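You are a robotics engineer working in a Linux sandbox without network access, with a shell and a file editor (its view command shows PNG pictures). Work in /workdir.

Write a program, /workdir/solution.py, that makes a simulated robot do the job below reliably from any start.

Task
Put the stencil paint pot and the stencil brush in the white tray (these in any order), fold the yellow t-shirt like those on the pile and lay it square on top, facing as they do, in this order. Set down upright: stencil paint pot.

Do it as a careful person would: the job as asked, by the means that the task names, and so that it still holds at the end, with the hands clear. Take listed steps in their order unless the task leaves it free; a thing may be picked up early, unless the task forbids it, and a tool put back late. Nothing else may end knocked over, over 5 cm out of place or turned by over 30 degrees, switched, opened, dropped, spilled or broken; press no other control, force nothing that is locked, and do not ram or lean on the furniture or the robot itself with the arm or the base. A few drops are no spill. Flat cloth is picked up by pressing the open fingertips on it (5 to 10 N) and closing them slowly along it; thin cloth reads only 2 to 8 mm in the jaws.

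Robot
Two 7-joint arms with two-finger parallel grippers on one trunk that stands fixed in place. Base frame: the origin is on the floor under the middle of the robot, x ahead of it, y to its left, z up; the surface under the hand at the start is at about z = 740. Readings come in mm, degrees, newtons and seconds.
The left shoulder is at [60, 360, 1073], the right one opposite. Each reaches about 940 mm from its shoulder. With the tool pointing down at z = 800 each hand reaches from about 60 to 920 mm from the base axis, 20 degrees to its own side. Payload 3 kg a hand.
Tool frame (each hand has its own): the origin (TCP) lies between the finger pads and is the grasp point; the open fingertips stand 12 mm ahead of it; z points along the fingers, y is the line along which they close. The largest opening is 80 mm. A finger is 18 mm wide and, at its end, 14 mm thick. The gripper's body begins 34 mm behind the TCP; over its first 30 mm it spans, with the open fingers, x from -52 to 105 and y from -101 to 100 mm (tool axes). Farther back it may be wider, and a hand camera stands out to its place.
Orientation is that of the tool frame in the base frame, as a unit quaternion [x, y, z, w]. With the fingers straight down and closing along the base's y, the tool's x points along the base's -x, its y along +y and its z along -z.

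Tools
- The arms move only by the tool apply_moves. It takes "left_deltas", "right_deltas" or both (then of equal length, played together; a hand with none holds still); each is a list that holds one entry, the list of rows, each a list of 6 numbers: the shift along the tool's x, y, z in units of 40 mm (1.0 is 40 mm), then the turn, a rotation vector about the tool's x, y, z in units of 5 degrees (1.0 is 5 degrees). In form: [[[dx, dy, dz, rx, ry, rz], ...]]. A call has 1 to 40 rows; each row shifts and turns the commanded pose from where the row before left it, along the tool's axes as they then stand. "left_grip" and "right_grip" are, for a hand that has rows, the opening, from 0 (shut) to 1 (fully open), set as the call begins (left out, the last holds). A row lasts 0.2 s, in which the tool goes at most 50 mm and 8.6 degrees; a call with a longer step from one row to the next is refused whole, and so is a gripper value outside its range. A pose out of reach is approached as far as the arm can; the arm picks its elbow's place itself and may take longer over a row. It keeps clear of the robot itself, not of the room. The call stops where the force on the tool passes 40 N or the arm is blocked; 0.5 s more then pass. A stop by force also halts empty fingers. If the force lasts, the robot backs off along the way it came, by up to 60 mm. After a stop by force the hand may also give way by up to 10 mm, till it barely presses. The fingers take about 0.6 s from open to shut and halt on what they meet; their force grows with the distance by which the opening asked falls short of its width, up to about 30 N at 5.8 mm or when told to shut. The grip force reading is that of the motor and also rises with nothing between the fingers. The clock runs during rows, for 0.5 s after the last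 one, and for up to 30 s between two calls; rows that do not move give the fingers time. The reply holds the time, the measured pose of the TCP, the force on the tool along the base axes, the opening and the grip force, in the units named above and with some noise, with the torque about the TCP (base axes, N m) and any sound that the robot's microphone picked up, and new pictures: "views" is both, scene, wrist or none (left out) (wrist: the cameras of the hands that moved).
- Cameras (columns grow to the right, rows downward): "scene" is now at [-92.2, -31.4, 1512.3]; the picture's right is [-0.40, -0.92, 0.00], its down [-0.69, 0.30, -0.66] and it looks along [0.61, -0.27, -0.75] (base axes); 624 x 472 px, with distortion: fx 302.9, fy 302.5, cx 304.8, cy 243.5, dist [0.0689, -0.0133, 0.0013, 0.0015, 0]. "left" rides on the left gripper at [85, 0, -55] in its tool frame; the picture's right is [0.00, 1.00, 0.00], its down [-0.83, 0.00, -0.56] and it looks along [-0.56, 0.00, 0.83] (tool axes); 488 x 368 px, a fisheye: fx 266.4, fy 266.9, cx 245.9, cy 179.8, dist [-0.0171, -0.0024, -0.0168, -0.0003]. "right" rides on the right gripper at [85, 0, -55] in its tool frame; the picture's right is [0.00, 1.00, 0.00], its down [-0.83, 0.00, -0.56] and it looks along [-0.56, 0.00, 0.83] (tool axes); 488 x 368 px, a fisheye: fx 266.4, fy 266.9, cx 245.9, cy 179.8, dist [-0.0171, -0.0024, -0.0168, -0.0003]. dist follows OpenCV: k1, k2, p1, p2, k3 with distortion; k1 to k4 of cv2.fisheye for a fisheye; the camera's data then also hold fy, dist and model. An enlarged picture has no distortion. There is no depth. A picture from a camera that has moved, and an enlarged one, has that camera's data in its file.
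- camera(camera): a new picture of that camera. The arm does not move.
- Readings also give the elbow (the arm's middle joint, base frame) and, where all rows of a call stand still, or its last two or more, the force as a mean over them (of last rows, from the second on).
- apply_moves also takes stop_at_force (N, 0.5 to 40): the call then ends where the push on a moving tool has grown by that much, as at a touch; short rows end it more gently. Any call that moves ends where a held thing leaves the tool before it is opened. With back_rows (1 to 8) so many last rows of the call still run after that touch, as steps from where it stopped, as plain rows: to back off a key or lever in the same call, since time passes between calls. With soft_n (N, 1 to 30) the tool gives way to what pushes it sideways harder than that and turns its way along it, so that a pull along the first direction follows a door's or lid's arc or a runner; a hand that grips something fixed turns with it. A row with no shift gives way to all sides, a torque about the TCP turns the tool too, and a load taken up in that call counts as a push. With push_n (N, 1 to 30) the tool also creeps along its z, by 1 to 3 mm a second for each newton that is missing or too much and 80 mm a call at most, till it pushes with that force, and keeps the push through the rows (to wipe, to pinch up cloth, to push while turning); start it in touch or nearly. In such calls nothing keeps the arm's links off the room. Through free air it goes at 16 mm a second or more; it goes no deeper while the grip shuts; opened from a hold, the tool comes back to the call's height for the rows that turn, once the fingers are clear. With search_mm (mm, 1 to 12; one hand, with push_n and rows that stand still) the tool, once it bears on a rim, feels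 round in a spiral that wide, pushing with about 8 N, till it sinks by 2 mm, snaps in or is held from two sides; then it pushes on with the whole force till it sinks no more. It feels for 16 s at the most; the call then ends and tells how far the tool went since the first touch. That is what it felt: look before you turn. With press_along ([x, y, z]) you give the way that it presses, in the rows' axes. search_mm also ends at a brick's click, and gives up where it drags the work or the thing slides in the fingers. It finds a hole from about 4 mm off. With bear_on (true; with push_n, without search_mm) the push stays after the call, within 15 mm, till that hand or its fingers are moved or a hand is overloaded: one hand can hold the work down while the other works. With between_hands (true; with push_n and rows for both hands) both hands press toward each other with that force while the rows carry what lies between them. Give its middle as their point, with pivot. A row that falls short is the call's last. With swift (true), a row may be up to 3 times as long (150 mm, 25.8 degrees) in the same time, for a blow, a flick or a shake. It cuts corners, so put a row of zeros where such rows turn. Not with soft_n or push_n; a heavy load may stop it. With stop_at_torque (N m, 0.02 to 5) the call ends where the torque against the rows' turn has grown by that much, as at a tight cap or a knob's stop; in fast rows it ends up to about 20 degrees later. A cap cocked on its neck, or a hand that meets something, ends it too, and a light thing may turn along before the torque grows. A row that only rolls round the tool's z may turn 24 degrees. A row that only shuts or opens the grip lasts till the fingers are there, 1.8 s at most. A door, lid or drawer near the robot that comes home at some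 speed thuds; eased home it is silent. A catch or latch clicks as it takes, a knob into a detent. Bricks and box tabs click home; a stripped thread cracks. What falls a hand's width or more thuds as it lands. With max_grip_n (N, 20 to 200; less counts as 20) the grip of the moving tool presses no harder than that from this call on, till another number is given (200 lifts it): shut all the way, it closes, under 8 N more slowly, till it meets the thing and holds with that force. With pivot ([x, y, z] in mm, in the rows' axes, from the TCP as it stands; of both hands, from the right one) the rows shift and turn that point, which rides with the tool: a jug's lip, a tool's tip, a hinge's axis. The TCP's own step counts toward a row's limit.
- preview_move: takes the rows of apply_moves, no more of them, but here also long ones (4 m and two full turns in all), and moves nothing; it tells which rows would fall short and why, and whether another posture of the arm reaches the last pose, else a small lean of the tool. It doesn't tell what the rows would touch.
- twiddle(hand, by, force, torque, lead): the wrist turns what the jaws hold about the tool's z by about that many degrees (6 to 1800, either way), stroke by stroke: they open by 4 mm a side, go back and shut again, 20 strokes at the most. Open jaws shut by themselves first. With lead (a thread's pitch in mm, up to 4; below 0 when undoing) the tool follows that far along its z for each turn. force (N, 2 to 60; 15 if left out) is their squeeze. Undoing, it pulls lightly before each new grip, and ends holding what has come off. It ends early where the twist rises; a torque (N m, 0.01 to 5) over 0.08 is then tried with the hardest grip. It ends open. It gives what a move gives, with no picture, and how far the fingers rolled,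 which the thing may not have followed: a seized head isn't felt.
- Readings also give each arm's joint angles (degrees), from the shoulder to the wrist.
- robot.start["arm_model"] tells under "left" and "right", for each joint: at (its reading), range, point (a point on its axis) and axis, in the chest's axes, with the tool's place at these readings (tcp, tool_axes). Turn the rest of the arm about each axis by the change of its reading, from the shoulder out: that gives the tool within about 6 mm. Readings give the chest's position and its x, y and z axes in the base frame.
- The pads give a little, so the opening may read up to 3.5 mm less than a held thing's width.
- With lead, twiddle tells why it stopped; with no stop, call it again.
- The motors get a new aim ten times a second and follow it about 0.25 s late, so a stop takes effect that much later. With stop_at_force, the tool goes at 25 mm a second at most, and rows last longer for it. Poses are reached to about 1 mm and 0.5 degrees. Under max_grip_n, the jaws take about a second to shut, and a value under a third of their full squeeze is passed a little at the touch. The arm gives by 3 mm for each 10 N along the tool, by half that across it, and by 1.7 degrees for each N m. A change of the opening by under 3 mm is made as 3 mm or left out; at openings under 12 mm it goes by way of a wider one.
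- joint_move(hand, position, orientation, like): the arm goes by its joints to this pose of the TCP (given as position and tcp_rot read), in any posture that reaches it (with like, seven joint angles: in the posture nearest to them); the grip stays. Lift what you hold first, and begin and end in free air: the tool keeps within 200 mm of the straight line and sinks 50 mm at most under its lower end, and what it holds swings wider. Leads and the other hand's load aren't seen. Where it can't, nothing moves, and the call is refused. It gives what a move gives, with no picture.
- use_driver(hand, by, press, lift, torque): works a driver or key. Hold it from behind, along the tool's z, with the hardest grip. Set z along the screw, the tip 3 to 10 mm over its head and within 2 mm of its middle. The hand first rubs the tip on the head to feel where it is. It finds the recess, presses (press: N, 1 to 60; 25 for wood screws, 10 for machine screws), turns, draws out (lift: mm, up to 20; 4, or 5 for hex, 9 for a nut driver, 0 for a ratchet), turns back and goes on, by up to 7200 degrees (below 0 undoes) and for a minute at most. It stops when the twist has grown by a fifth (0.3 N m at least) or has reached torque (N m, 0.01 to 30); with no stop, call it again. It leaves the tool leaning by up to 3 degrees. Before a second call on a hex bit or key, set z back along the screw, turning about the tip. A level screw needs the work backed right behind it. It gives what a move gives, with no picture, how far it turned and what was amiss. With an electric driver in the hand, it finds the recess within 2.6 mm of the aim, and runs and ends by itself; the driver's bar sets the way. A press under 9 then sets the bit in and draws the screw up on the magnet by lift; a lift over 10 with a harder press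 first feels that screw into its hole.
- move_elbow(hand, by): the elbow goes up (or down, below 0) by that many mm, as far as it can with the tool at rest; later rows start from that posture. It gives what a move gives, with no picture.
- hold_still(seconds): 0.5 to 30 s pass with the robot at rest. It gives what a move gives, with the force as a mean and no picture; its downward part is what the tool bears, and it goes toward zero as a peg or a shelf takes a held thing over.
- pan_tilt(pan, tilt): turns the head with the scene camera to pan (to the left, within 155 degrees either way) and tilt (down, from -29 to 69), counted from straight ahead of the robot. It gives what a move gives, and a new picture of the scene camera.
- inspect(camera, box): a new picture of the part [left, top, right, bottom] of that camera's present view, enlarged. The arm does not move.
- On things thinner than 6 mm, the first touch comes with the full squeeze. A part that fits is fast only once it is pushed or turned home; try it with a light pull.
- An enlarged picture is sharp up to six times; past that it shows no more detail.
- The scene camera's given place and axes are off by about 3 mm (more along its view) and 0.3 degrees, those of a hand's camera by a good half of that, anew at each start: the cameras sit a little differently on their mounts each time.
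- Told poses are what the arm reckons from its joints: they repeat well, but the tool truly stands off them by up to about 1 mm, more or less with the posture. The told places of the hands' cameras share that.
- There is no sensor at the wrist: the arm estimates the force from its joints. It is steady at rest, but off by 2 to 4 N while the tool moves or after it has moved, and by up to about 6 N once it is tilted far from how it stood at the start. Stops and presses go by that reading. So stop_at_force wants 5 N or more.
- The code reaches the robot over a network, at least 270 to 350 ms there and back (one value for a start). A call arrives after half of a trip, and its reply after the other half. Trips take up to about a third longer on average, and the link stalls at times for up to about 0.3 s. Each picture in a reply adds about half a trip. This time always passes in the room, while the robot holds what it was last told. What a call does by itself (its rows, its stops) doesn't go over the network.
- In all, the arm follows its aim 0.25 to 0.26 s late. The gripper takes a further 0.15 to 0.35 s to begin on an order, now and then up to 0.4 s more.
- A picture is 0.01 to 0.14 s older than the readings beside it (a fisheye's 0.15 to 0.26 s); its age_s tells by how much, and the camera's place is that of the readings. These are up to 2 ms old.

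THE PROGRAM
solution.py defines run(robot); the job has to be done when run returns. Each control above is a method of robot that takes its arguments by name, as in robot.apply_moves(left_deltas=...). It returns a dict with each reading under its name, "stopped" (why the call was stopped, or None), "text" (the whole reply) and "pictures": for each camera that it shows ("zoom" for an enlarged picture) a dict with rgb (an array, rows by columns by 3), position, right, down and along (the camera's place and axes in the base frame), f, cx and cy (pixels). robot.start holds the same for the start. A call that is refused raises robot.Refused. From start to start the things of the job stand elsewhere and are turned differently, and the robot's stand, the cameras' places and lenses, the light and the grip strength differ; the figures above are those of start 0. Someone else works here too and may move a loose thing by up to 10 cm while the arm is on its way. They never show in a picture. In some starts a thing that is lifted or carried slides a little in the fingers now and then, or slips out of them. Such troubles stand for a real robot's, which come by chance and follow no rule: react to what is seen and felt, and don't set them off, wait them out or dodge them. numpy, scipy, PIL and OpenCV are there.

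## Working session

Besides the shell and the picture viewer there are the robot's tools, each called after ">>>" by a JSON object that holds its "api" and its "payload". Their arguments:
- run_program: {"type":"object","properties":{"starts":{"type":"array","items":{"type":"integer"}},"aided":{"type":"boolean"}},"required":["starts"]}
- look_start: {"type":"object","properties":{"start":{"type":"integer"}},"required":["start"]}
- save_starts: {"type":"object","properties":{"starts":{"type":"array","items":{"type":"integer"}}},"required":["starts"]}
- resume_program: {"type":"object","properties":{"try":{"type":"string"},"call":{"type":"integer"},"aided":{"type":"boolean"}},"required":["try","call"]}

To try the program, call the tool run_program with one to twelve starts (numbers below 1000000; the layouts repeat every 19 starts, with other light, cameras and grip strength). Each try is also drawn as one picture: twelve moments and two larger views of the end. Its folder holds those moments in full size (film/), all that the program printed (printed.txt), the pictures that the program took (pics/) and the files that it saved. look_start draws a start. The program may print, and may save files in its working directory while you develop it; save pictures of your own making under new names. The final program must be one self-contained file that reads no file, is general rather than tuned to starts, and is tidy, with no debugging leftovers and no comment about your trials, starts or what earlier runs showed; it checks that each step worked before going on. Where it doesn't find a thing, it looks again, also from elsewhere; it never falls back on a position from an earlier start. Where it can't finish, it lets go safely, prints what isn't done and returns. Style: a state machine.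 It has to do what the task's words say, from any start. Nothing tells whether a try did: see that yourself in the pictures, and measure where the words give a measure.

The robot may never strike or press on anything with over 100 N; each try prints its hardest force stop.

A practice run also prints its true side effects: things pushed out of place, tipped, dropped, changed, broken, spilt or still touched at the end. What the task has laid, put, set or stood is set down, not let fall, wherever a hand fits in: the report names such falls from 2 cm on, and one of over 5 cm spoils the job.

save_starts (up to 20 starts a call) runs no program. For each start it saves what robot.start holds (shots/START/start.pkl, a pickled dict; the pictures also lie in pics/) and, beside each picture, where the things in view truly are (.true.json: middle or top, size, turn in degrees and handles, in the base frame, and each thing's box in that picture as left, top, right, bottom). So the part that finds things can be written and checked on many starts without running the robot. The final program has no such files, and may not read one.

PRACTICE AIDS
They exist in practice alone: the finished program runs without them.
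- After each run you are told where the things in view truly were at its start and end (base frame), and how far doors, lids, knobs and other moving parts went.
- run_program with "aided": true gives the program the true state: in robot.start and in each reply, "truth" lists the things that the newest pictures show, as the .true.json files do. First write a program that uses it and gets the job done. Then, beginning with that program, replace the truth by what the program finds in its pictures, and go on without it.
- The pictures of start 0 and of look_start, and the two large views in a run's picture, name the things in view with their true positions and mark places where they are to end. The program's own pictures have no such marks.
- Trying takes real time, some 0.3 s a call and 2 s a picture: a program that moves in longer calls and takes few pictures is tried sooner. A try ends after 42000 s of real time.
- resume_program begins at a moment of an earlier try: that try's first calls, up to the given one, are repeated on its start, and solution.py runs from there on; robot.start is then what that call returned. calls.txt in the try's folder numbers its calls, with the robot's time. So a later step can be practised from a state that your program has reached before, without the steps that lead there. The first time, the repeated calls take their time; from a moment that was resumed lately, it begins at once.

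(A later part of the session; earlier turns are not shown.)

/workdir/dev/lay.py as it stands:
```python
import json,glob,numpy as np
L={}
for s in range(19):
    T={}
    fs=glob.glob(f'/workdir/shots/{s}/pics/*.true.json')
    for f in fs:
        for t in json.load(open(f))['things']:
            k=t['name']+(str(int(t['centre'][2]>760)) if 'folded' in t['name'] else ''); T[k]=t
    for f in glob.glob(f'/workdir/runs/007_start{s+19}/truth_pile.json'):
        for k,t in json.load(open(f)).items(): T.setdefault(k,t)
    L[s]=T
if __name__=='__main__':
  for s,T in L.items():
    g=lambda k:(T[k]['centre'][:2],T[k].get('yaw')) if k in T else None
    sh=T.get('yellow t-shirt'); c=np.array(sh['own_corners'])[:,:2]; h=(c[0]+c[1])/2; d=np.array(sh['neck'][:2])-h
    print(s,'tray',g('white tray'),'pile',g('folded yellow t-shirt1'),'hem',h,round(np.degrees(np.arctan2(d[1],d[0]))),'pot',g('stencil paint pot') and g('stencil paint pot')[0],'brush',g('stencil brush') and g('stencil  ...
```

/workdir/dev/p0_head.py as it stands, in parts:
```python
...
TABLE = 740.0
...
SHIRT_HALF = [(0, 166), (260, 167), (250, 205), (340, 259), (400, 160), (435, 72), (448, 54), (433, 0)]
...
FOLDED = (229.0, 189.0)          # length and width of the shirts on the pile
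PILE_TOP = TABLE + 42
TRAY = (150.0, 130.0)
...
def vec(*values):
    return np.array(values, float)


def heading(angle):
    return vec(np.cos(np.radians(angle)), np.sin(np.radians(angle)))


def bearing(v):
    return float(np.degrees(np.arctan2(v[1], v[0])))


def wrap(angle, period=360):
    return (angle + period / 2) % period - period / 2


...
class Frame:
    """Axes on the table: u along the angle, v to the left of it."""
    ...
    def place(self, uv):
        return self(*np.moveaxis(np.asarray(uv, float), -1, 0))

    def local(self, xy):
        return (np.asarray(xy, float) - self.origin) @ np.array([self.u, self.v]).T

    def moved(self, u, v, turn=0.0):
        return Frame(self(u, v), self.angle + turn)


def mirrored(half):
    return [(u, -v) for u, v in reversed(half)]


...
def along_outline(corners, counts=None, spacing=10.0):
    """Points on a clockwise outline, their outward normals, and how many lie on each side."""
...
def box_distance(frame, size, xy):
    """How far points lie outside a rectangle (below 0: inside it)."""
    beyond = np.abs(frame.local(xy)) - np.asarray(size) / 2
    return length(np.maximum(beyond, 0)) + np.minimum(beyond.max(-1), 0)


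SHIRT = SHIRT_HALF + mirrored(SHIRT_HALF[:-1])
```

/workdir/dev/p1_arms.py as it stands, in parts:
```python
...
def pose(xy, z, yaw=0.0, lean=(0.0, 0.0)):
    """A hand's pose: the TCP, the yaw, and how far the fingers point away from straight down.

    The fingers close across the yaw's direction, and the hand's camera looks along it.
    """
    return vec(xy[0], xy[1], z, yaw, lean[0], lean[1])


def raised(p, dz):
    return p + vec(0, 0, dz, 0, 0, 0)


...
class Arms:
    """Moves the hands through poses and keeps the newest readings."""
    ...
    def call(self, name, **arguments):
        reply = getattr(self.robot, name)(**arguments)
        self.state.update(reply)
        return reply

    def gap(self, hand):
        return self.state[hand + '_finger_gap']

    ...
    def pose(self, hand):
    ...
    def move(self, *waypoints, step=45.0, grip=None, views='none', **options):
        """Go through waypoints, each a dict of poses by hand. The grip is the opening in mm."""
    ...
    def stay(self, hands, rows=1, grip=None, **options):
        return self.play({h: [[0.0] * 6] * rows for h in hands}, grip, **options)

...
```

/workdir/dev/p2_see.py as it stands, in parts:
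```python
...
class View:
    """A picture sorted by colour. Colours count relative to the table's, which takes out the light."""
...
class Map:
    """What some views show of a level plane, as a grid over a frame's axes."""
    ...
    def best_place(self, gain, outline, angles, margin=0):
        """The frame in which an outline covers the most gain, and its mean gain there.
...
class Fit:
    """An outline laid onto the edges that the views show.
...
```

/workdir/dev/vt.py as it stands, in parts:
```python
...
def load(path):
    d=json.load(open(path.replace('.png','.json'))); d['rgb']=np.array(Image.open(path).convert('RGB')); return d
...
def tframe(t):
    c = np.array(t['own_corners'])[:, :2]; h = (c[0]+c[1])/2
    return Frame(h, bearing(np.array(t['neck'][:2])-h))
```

View /tmp/m.png

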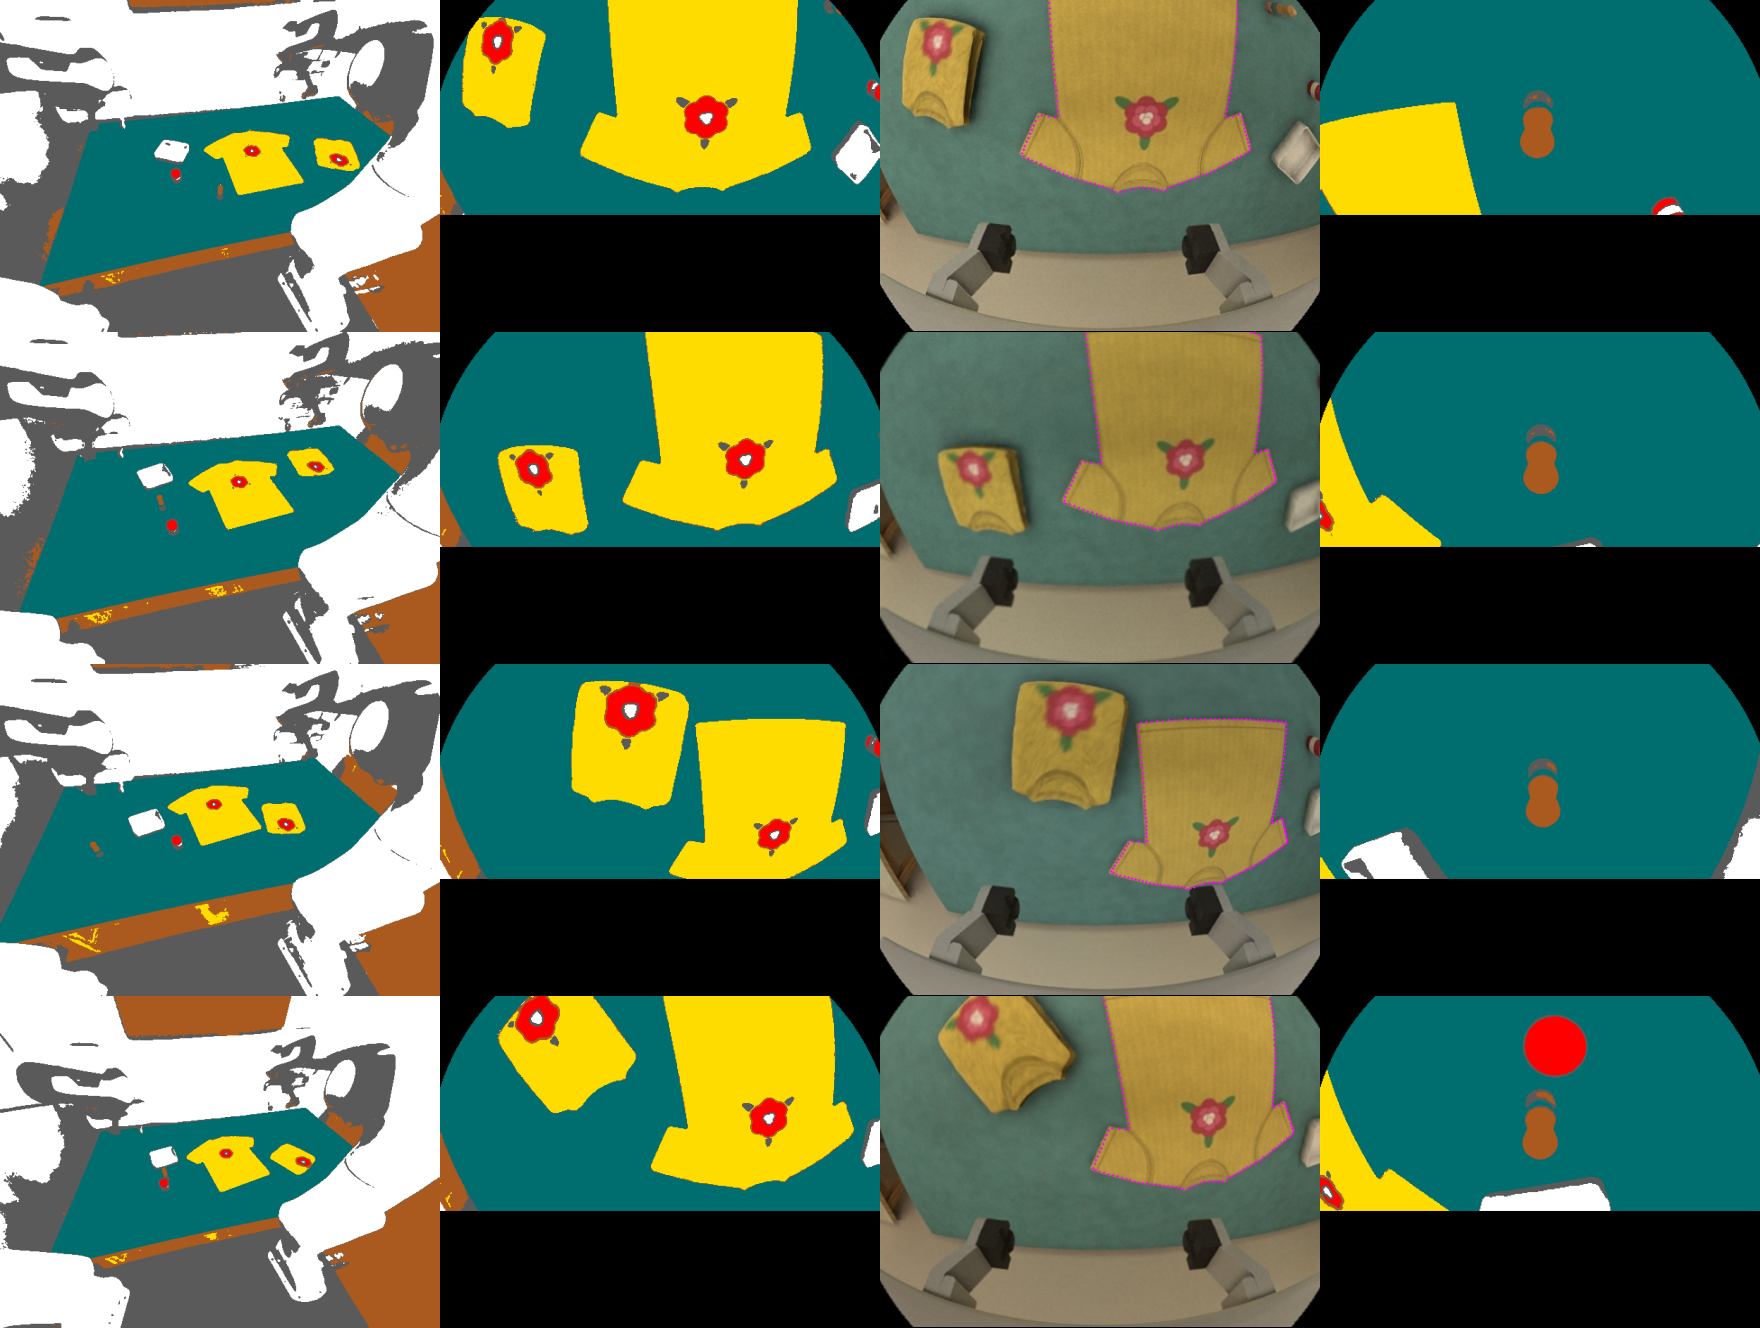

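```bash
cd /workdir; grep -l -E "moved|STOPPED" runs/007_start*/printed.txt | while read f; do echo $f; grep -E "moved|STOPPED" $f | cut -c1-150 | head -4; done | grep -v -E "_(lift|over|done) moved" | head -40
cat > dev/p4_fold.py <<'E'

# ---------------------------------------------------------------- planning the folds

CLOTH_Z = TABLE + 16             # TCP height with the fingertips just over flat cloth
LIFT_LINE = 95.0                 # the first fold runs this far from the shirt's middle line
HEM_HOLD, SHOULDER_HOLD = 18.0, 403.0
LAID_LINE = -62.0                # where the hands end, across the shirt, when it lies on its face
SIDE_HOLDS = {'left': (16.0, 156.0), 'right': (325.0, 236.0)}
HEM_SPREAD = 66.0                # the hands hold the hem this far to each side
HEM_DRAG = 110.0                 # lifting the hem draws the shirt this far toward the hands
NEAREST, FARTHEST = 410.0, 782.0  # from its shoulder, a hand with the fingers straight down


def one_side_folded(at_hem, at_shoulder):
    """Outline of the shirt on its face, with the side at -v folded in."""
    return SHIRT_HALF + [(448, -54), (435, -72), (428, -at_shoulder), (0, -at_hem)]


def both_sides_folded(at_hem, at_shoulder, collar):
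    top = [(u, v + collar) for u, v in SHIRT_HALF[-3:] + mirrored(SHIRT_HALF[-3:-1])]
    return [(0, at_hem / 2), (428, at_shoulder / 2)] + top + [(428, -at_shoulder / 2), (0, -at_hem / 2)]


def folded(along, across):
    """Outline of a folded shirt about its middle, with the collar at +u."""
    a, b = along / 2, across / 2
    return [(-a, b), (a - 20, b), (a, 54), (a - 12, 0), (a, -54), (a - 20, -b), (-a, -b)]


def reach_margin(arms, hand, xy):
    r = arms.radius(hand, xy)
    return np.minimum(r - NEAREST, FARTHEST - r)


def plan_slide(arms, shirt, pile, tray):
    """Where to press on the shirt and how far to draw it, so that both hands reach their holds."""
    edge = along_outline(shirt.place(SHIRT), spacing=20)[0]
    holds = {'left': shirt(HEM_HOLD, LIFT_LINE), 'right': shirt(SHOULDER_HOLD, LIFT_LINE)}
    if min(reach_margin(arms, h, holds[h]) for h in HANDS) > -5:
        return None
    plans = []
    for slant in range(-20, 31, 5):
        way = -heading(shirt.angle - slant)
        press = shirt(25, 215 * np.tan(np.radians(slant)))      # in line with the shirt's middle
        for distance in range(20, 300, 10):
            swept = edge + np.linspace(0.3, 1, 6)[:, None, None] * distance * way
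            room = min(box_distance(pile, FOLDED, swept).min(), box_distance(tray, TRAY, swept).min())
            reach = min(reach_margin(arms, h, holds[h] + distance * way) for h in HANDS)
            merit = 2 * min(reach, 10) + min(room, 25) - 0.1 * distance - 0.2 * abs(slant)
            plans.append((merit, press, distance * way))
    return max(plans, key=lambda plan: plan[0])[1:]


def plan_lay(arms, pile, tray, tall_things, table_edge):
    """The frame to lay the shirt in, from which every later hold is in reach and clear."""
    holds = [('left', HEM_HOLD, LAID_LINE), ('right', SHOULDER_HOLD, LAID_LINE),
             ('left', *SIDE_HOLDS['left']), ('right', *SIDE_HOLDS['right']), ('right', 325, -30),
             ('left', 10, HEM_SPREAD), ('right', 10, -HEM_SPREAD), ('right', 225 - HEM_DRAG, 0),
             ('left', 410 - HEM_DRAG, HEM_SPREAD), ('right', 410 - HEM_DRAG, -HEM_SPREAD)]
    cloth = along_outline(one_side_folded(95, 95), spacing=30)[0]
    palms = {'left': vec(-26, 0), 'right': vec(26, 0)}
    origins = np.stack(np.meshgrid(np.arange(250, 620, 10), np.arange(-250, 320, 10)), -1).reshape(-1, 2)
    plans = []
    for angle in range(-90, -25, 5):
        axes = Frame((0, 0), angle)
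        edge = origins[:, None] + axes.place(cloth)
        margins = [reach_margin(arms, h, origins + axes(u, v)) for h, u, v in holds]
        margins += [box_distance(pile, FOLDED, edge).min(1) - 30, box_distance(tray, TRAY, edge).min(1) - 25,
                    edge[..., 0].min(1) - table_edge - 20]
        margins += [box_distance(axes.moved(*(palms[h] + SIDE_HOLDS[h])), (160, 204), xy - origins) - radius - 8
                    for h in HANDS for xy, radius in tall_things]
        merit = np.minimum(np.min(margins, 0), 20) - 0.1 * abs(angle + 55)
        plans.append((merit.max(), Frame(origins[merit.argmax()], angle)))
    return max(plans, key=lambda plan: plan[0])[1]

E
cat > dev/e6.py <<'E'
import os, json, time
T0 = time.time()
LOG = open('log.txt', 'w')
def log(*a):
    print(*[np.round(x, 1) if isinstance(x, (np.ndarray, float)) else x for x in a], file=LOG, flush=True)
class Job:
    def __init__(s, robot):
        s.a = Arms(robot); s.T = {}; s.note('start')
        s.k = int(os.getcwd().split('start')[-1])
    def note(s, tag):
        st = s.a.state
        for t in st.get('truth', []):
            s.T[t['name'] + (str(int(t['centre'][2] > 760)) if 'folded' in t['name'] else '')] = t
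        log(tag, 't', st['t'], 'wall %.0f' % (time.time()-T0), st.get('stopped'), *[f"| {h[0]} {s.a.pose(h).round()} F{st[h+'_contact_force'][2]} gap {st[h+'_finger_gap']} q56 {st[h+'_joint angles'][4:6]}" for h in HANDS])
        for l in st['text'].split('\n'):
            if any(w in l for w in ('reach', 'short', 'sound', 'heard', 'slip', 'left the')): log('   NOTE', l)
        for t in st.pop('truth', []):
            if t['name'] == 'yellow t-shirt': log('      shirt', {k: v for k, v in t.items() if k not in ('name', 'corners', 'box')})
    def views(s, rep, names=('left', 'right')):
        return [View(p, n != 'scene') for n, p in rep['pictures'].items() if n in names]
    def show(s, tag, f): log('FIT', tag, f.frame.origin, f.frame.angle, f.sizes, 'agree %.2f' % f.agreement)
    def survey(s):
        a = s.a
        rep = a.move(dict(left=pose((540, 210), 1100), right=pose((570, -480), 1100)), views='both', grip=45); s.note('survey')
        vs = s.views(rep, ('scene', 'left', 'right')); sc = s.views(rep, ('scene',))
        m = Map(sc, Frame((0, 0), 0), (200, 1150), (-1050, 500), TABLE+2, cell=6)
        F, g = m.best_place(m['cloth']-m['table'], SHIRT, range(-60, 60, 6))
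        f = Fit(vs, 'cloth', TABLE+2, F, lambda: SHIRT); s.show('shirt', f); s.shirt = f.frame
    def pinch(s, hands, push=7):
        s.a.stay(hands, 3, push_n=push); s.note('pressed')
        s.a.stay(hands, 4, grip=0, push_n=push); s.note('pinched')
    def run(s):
        a = s.a; k = s.k
        a.call('pan_tilt', pan=-12, tilt=48); s.note('pan'); s.survey()
        t = s.T['white tray']; tray = Frame(t['centre'][:2], t['yaw'])
        t = s.T['folded yellow t-shirt1']; pile = Frame(t['centre'][:2], t['yaw']+90)
        ax = tray.u if tray.u @ heading(70) > 0 else -tray.u; c = tray.origin
        tall = []
        for n, z, spot, r in (('stencil brush', 808, c+38*ax, 14), ('stencil paint pot', 782, c-34*ax, 21)):
            yaw = wrap(bearing(ax), 180) if r > 20 else 0
            for attempt in range(3):
                p = vec(*s.T[n]['centre'][:2]); a.move(dict(left=pose(p, 900, yaw)), grip=70, views='wrist'); s.note('above')
                p = vec(*s.T[n]['centre'][:2]); a.move(dict(left=pose(p, 900, yaw)), dict(left=pose(p, z, yaw)))
                a.stay(['left'], grip=0)
                rep = a.move(*[dict(left=q) for q in (pose(p, z+95, yaw), pose(spot, z+95, yaw), pose(spot, z+5, yaw))]); ok = not rep['stopped'] and a.gap('left') > 10
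                a.stay(['left'], grip=55); a.move(dict(left=pose(a.pose('left'), 930, yaw)), views='both'); s.note('put')
                if ok: break
            tall.append((spot, r))
        plan = plan_slide(a, s.shirt, pile, tray); log('slide', plan)
        if plan:
            p, d = plan; q = pose(p, CLOTH_Z, s.shirt.angle)
            a.move(dict(right=raised(q, 100), left=pose((540, 210), 1000)), dict(right=q, left=pose((540, 210), 1000)), grip=60)
            a.stay(['right'], 3, push_n=6)
            q = a.pose('right'); a.move(dict(right=q+np.r_[d, -1.8, 0, 0, 0]), step=20, push_n=6); s.note('slid')
            a.move(dict(right=raised(a.pose('right'), 60)))
            s.survey()
        F = s.shirt; G = plan_lay(a, pile, tray, tall, 255); log('lay', G.origin, G.angle)
        D = SHOULDER_HOLD-HEM_HOLD
        def both(E, z, lean=0): return dict(left=pose(E(-D/2, 0), z, E.angle, lean*E.v), right=pose(E(D/2, 0), z, E.angle+180, lean*E.v))
        H = F.moved(HEM_HOLD+D/2, LIFT_LINE); E = G.moved(HEM_HOLD+D/2, LAID_LINE)
        a.move(both(H, 860), grip=45, views='wrist'); a.move(both(H, CLOTH_Z)); s.note('down')
        s.pinch(HANDS)
        H1 = H.moved(0, -60, -8); E1 = E.moved(0, 325)
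        mid = [both(Frame(H1.origin+t*(E1.origin-H1.origin), H1.angle-10+t*(E1.angle-H1.angle+10)), 1135) for t in np.linspace(0, 1, 4)]
        a.move(both(H, 770), both(H1, 900), *mid, step=32, views='scene'); s.note('hanging')
        a.move(*[both(E.moved(0, v), z, l) for v, z, l in ((320, 1085, 0), (230, 1000, 0), (140, 905, 0), (50, 810, 4), (0, 765, 12))], step=25); s.note('laid')
        a.stay(HANDS, grip=25)
        def over(G, z=1020): return dict(left=pose(G(50, 50), z, G.angle), right=pose(G(390, 50), z, G.angle+180))
        rep = a.move(both(E.moved(0, -15), 800, 12), both(E, 880), over(G), views='both'); s.note('A done')
        f = Fit(s.views(rep), 'cloth', TABLE+4, G, one_side_folded, (90, 90)); s.show('A', f); G = f.frame
        # side B
        opening = (45, 35)[k % 2]; c = (30, 45, 60)[k % 3] - (45-opening); log('variant B', opening, c)
        line = dict(left=189-f.sizes[0], right=189-f.sizes[1]); yaw = dict(left=G.angle, right=G.angle+180)
        holds = dict(left=(16, 166-opening/2+12), right=(325, 250-opening/2+8))
        travel = {h: 2*(holds[h][1]-np.clip(line[h], 85, 105))-c for h in HANDS}; log('travel', travel)
        def side(t, dz=0, dv=0):
            w = {}
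            for h, top in (('left', 10), ('right', 16)):
                u, v = holds[h]; r = travel[h]/2
                w[h] = pose(G(u, v-r+r*np.cos(np.radians(t))+dv), CLOTH_Z+0.85*r*np.sin(np.radians(t))+top*min(1, t/90)+dz, yaw[h], 12*G.v*max(0, t/90-1))
            return w
        a.move(side(0, 70), side(0), grip=opening); s.pinch(HANDS)
        a.move(*[side(t) for t in (20, 45, 70, 95)], step=28, views='both'); s.note('B mid')
        a.move(*[side(t) for t in (120, 145, 165, 180)], step=28, views='wrist'); s.note('B over')
        a.stay(HANDS, grip=25)
        rep = a.move(side(180, 35, -15), side(180, 120, -15), over(G.moved(0, -45)), views='both'); s.note('B done')
        f = Fit(s.views(rep), 'cloth', TABLE+7, G.moved(0, 95-f.sizes.mean()), both_sides_folded, (189, 189, 0)); s.show('B', f); G = f.frame
        # hem
        strip = f.sizes
        def two(G, u, z, w=HEM_SPREAD, lean=0): return dict(left=pose(G(u, w), z, G.angle-90, -lean*G.u), right=pose(G(u, -w), z, G.angle+90, -lean*G.u))
        a.move(dict(left=pose(G(0, 110), 900, G.angle-90), right=pose(G(200, -80), 900, G.angle+90)), two(G, 10, 840, 75), two(G, 10, CLOTH_Z+5), grip=45); s.note('hem down')
        s.pinch(HANDS)
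        rep = a.move(two(G, 10, 775), two(G, 10, CLOTH_Z+205), two(G, 60, CLOTH_Z+200), two(G, 120, CLOTH_Z+175), step=28, views='both'); s.note('hem up')
        f = Fit(s.views(rep), 'cloth', TABLE+7, G.moved(-HEM_DRAG, 0), lambda: [(280, strip[1]/2)]+both_sides_folded(*strip)[1:-1]+[(280, -strip[1]/2)], reaches=(70, 35, 15, 12)); s.show('neck', f)
        log('drag', G.local(f.frame.origin), f.frame.angle-G.angle); G = f.frame
        end = (395, 410)[(k//2) % 2]; log('variant hem', end)
        a.move(two(G, end-95, CLOTH_Z+140), two(G, end-35, CLOTH_Z+80, lean=5), two(G, end, CLOTH_Z+24, lean=10), step=28, views='both'); s.note('hem over')
        a.stay(HANDS, grip=25)
        K = G.moved(448-229/2, 0)
        a.move(two(G, end+15, CLOTH_Z+60, lean=10), two(G, end+15, 880, 75), dict(left=pose((480, 120), 1000, -90), right=pose(K(30, -40), 950, G.angle+90)))
        rep = a.move(dict(left=pose((480, 330), 1050, -45), right=pose(K(0, -50), 1010, G.angle+90)), views='both'); s.note('hem done')
        f = Fit(s.views(rep, ('right',)), 'cloth', TABLE+14, K, folded, FOLDED); s.show('package', f); K = f.frame; L = f.sizes[0]
        # carry
        inset, opening = ((8, 50), (26, 45), (14, 64))[(k//3) % 3]; log('variant carry', inset, opening)
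        y0 = K.angle+90
        def one(K, u, z, yaw, lean=0): return dict(right=pose(K(u, 0), z, yaw, lean*K.u))
        a.move(one(K, -L/2+inset, 850, y0), one(K, -L/2+inset, CLOTH_Z+14, y0), grip=opening); s.pinch(['right'])
        a.move(one(K, -L/2+inset, 785, y0), one(K, -L/2+50, 880, y0), one(K, 0, 980, y0), one(K, 10, 1050, y0), step=28, views='both'); s.note('lifted')
        Q = pile; y1 = Q.angle-90
        a.move(one(Q, 105, 1040, y1), step=35, views='both'); s.note('over pile')
        a.move(*[one(Q, u, PILE_TOP+12+h, y1, l) for u, h, l in ((105, 205, 10), (50, 172, 15), (-5, 118, 15))], step=22, views='both'); s.note('half laid')
        a.move(*[one(Q, u, PILE_TOP+12+h, y1, l) for u, h, l in ((-55, 60, 15), (-92, 14, 15))], step=22, views='both'); s.note('laid')
        a.stay(['right'], grip=40)
        a.move(one(Q, -105, PILE_TOP+60, y1, 10), one(Q, -80, 950, y1))
        rep = a.move(dict(right=pose(Q(-60, 0), 1060, Q.angle)), views='both', grip=80); s.note('done')
        f = Fit(s.views(rep, ('right',)), 'cloth', PILE_TOP+5, Q, folded, FOLDED); s.show('top', f); log('pile', Q.origin, Q.angle)
        rep = a.move(dict(right=pose(Q(-200, 150), 950, Q.angle-35)), views='wrist')
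def run(robot): Job(robot).run()
E
cat dev/p0_head.py dev/p1_arms.py dev/p2_see.py dev/p4_fold.py dev/e6.py > solution.py
cat > dev/t5.py <<'E'
from vt import *
exec(open('/workdir/dev/p4_fold.py').read())
from lay import L
import pickle
class R: start=pickle.load(open('/workdir/shots/0/start.pkl','rb'))
a=Arms(R)
for s,T in L.items():
    t=T['white tray']; tray=Frame(t['centre'][:2],t['yaw']); p=T.get('folded yellow t-shirt1'); pile=Frame(p['centre'][:2],p['yaw']+90) if p else Frame((650,-720),0)
    ax = tray.u if tray.u @ heading(70) > 0 else -tray.u; c = tray.origin
    t0=time.time(); pl=plan_slide(a,tframe(T['yellow t-shirt']),pile,tray); G=plan_lay(a,pile,tray,[(c+38*ax,14),(c-34*ax,21)],255)
    print(s,pl and [x.round() for x in pl],G.origin,G.angle,'%.1f'%(time.time()-t0))
E
cd dev; python3 t5.py
```

```text
runs/007_start19/printed.txt
runs/007_start20/printed.txt
runs/007_start21/printed.txt
runs/007_start22/printed.txt
runs/007_start23/printed.txt
   STOPPED stopped in row 2 (left hand): the held thing left the tool; the commanded pose is now the measured one
runs/007_start24/printed.txt
runs/007_start25/printed.txt
runs/007_start26/printed.txt
runs/007_start27/printed.txt
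runs/007_start28/printed.txt
   STOPPED stopped in row 2 (left hand): the held thing left the tool; the commanded pose is now the measured one
runs/007_start29/printed.txt
pot_near moved stencil paint pot [502.0, 141.0, 766.0] [459.0, 172.0, 766.0] 0
runs/007_start30/printed.txt
0 None [380.  50.] -60.0 0.3
1 [array([ 442., -166.]), array([-153.,   46.])] [370.  30.] -55.0 0.3
2 [array([ 532., -251.]), array([-97., -26.])] [370.  30.] -55.0 0.3
3 [array([ 473., -339.]), array([-30.,  -3.])] [370.  30.] -55.0 0.3
4 [array([ 450., -246.]), array([-30.,  -0.])] [370.  30.] -55.0 0.3
5 [array([ 578., -211.]), array([-170.,    4.])] [370.  30.] -55.0 0.3
6 [array([ 481., -325.]), array([-40.,  -3.])] [370.  30.] -55.0 0.3
7 None [370.  30.] -55.0 0.2
8 [array([ 537., -333.]), array([-90.,  -4.])] [390.  50.] -60.0 0.3
9 [array([ 442., -185.]), array([-40.,  -1.])] [370.  30.] -55.0 0.3
10 [array([ 464., -308.]), array([-20.,  -4.])] [370.  30.] -55.0 0.3
11 [array([ 493., -257.]), array([-59., -10.])] [370.  30.] -55.0 0.3
12 [array([ 542., -306.]), array([-100.,   -8.])] [370.  30.] -55.0 0.3
13 [array([ 474., -299.]), array([-40.,  -1.])] [370.  30.] -55.0 0.3
14 [array([ 468., -308.]), array([-30.,  -5.])] [370.  30.] -55.0 0.3
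15 [array([ 522., -259.]), array([-100.,    4.])] [370.  30.] -55.0 0.3
16 [array([ 541., -323.]), array([-97.,  26.])] [350.  30.] -50.0 0.3
17 [array([ 476., -283.]), array([-40.,  -4.])] [370.  30.] -55.0 0.3
18 [array([ 484., -104.]), array([-86.,  51.])] [370.  30.] -55.0 0.3
```

```bash
cd /workdir; sed -i 's/swept = edge + np.linspace(0.3, 1, 6)\[:, None, None\] \* distance \* way/swept = edge + np.linspace(20, distance, 8)[:, None, None] * way/' dev/p4_fold.py; cat dev/p0_head.py dev/p1_arms.py dev/p2_see.py dev/p4_fold.py dev/e6.py > solution.py; cd dev; python3 t5.py | cut -c1-60 | sed -n '2p;6p;17p;19p'
```

```text
1 [array([ 447., -190.]), array([-29.,   6.])] [370.  30.] -
5 [array([ 578., -211.]), array([-160.,    3.])] [370.  30.]
16 [array([ 541., -323.]), array([-97.,  26.])] [350.  30.] 
18 [array([ 484., -104.]), array([-86.,  51.])] [370.  30.] 
```

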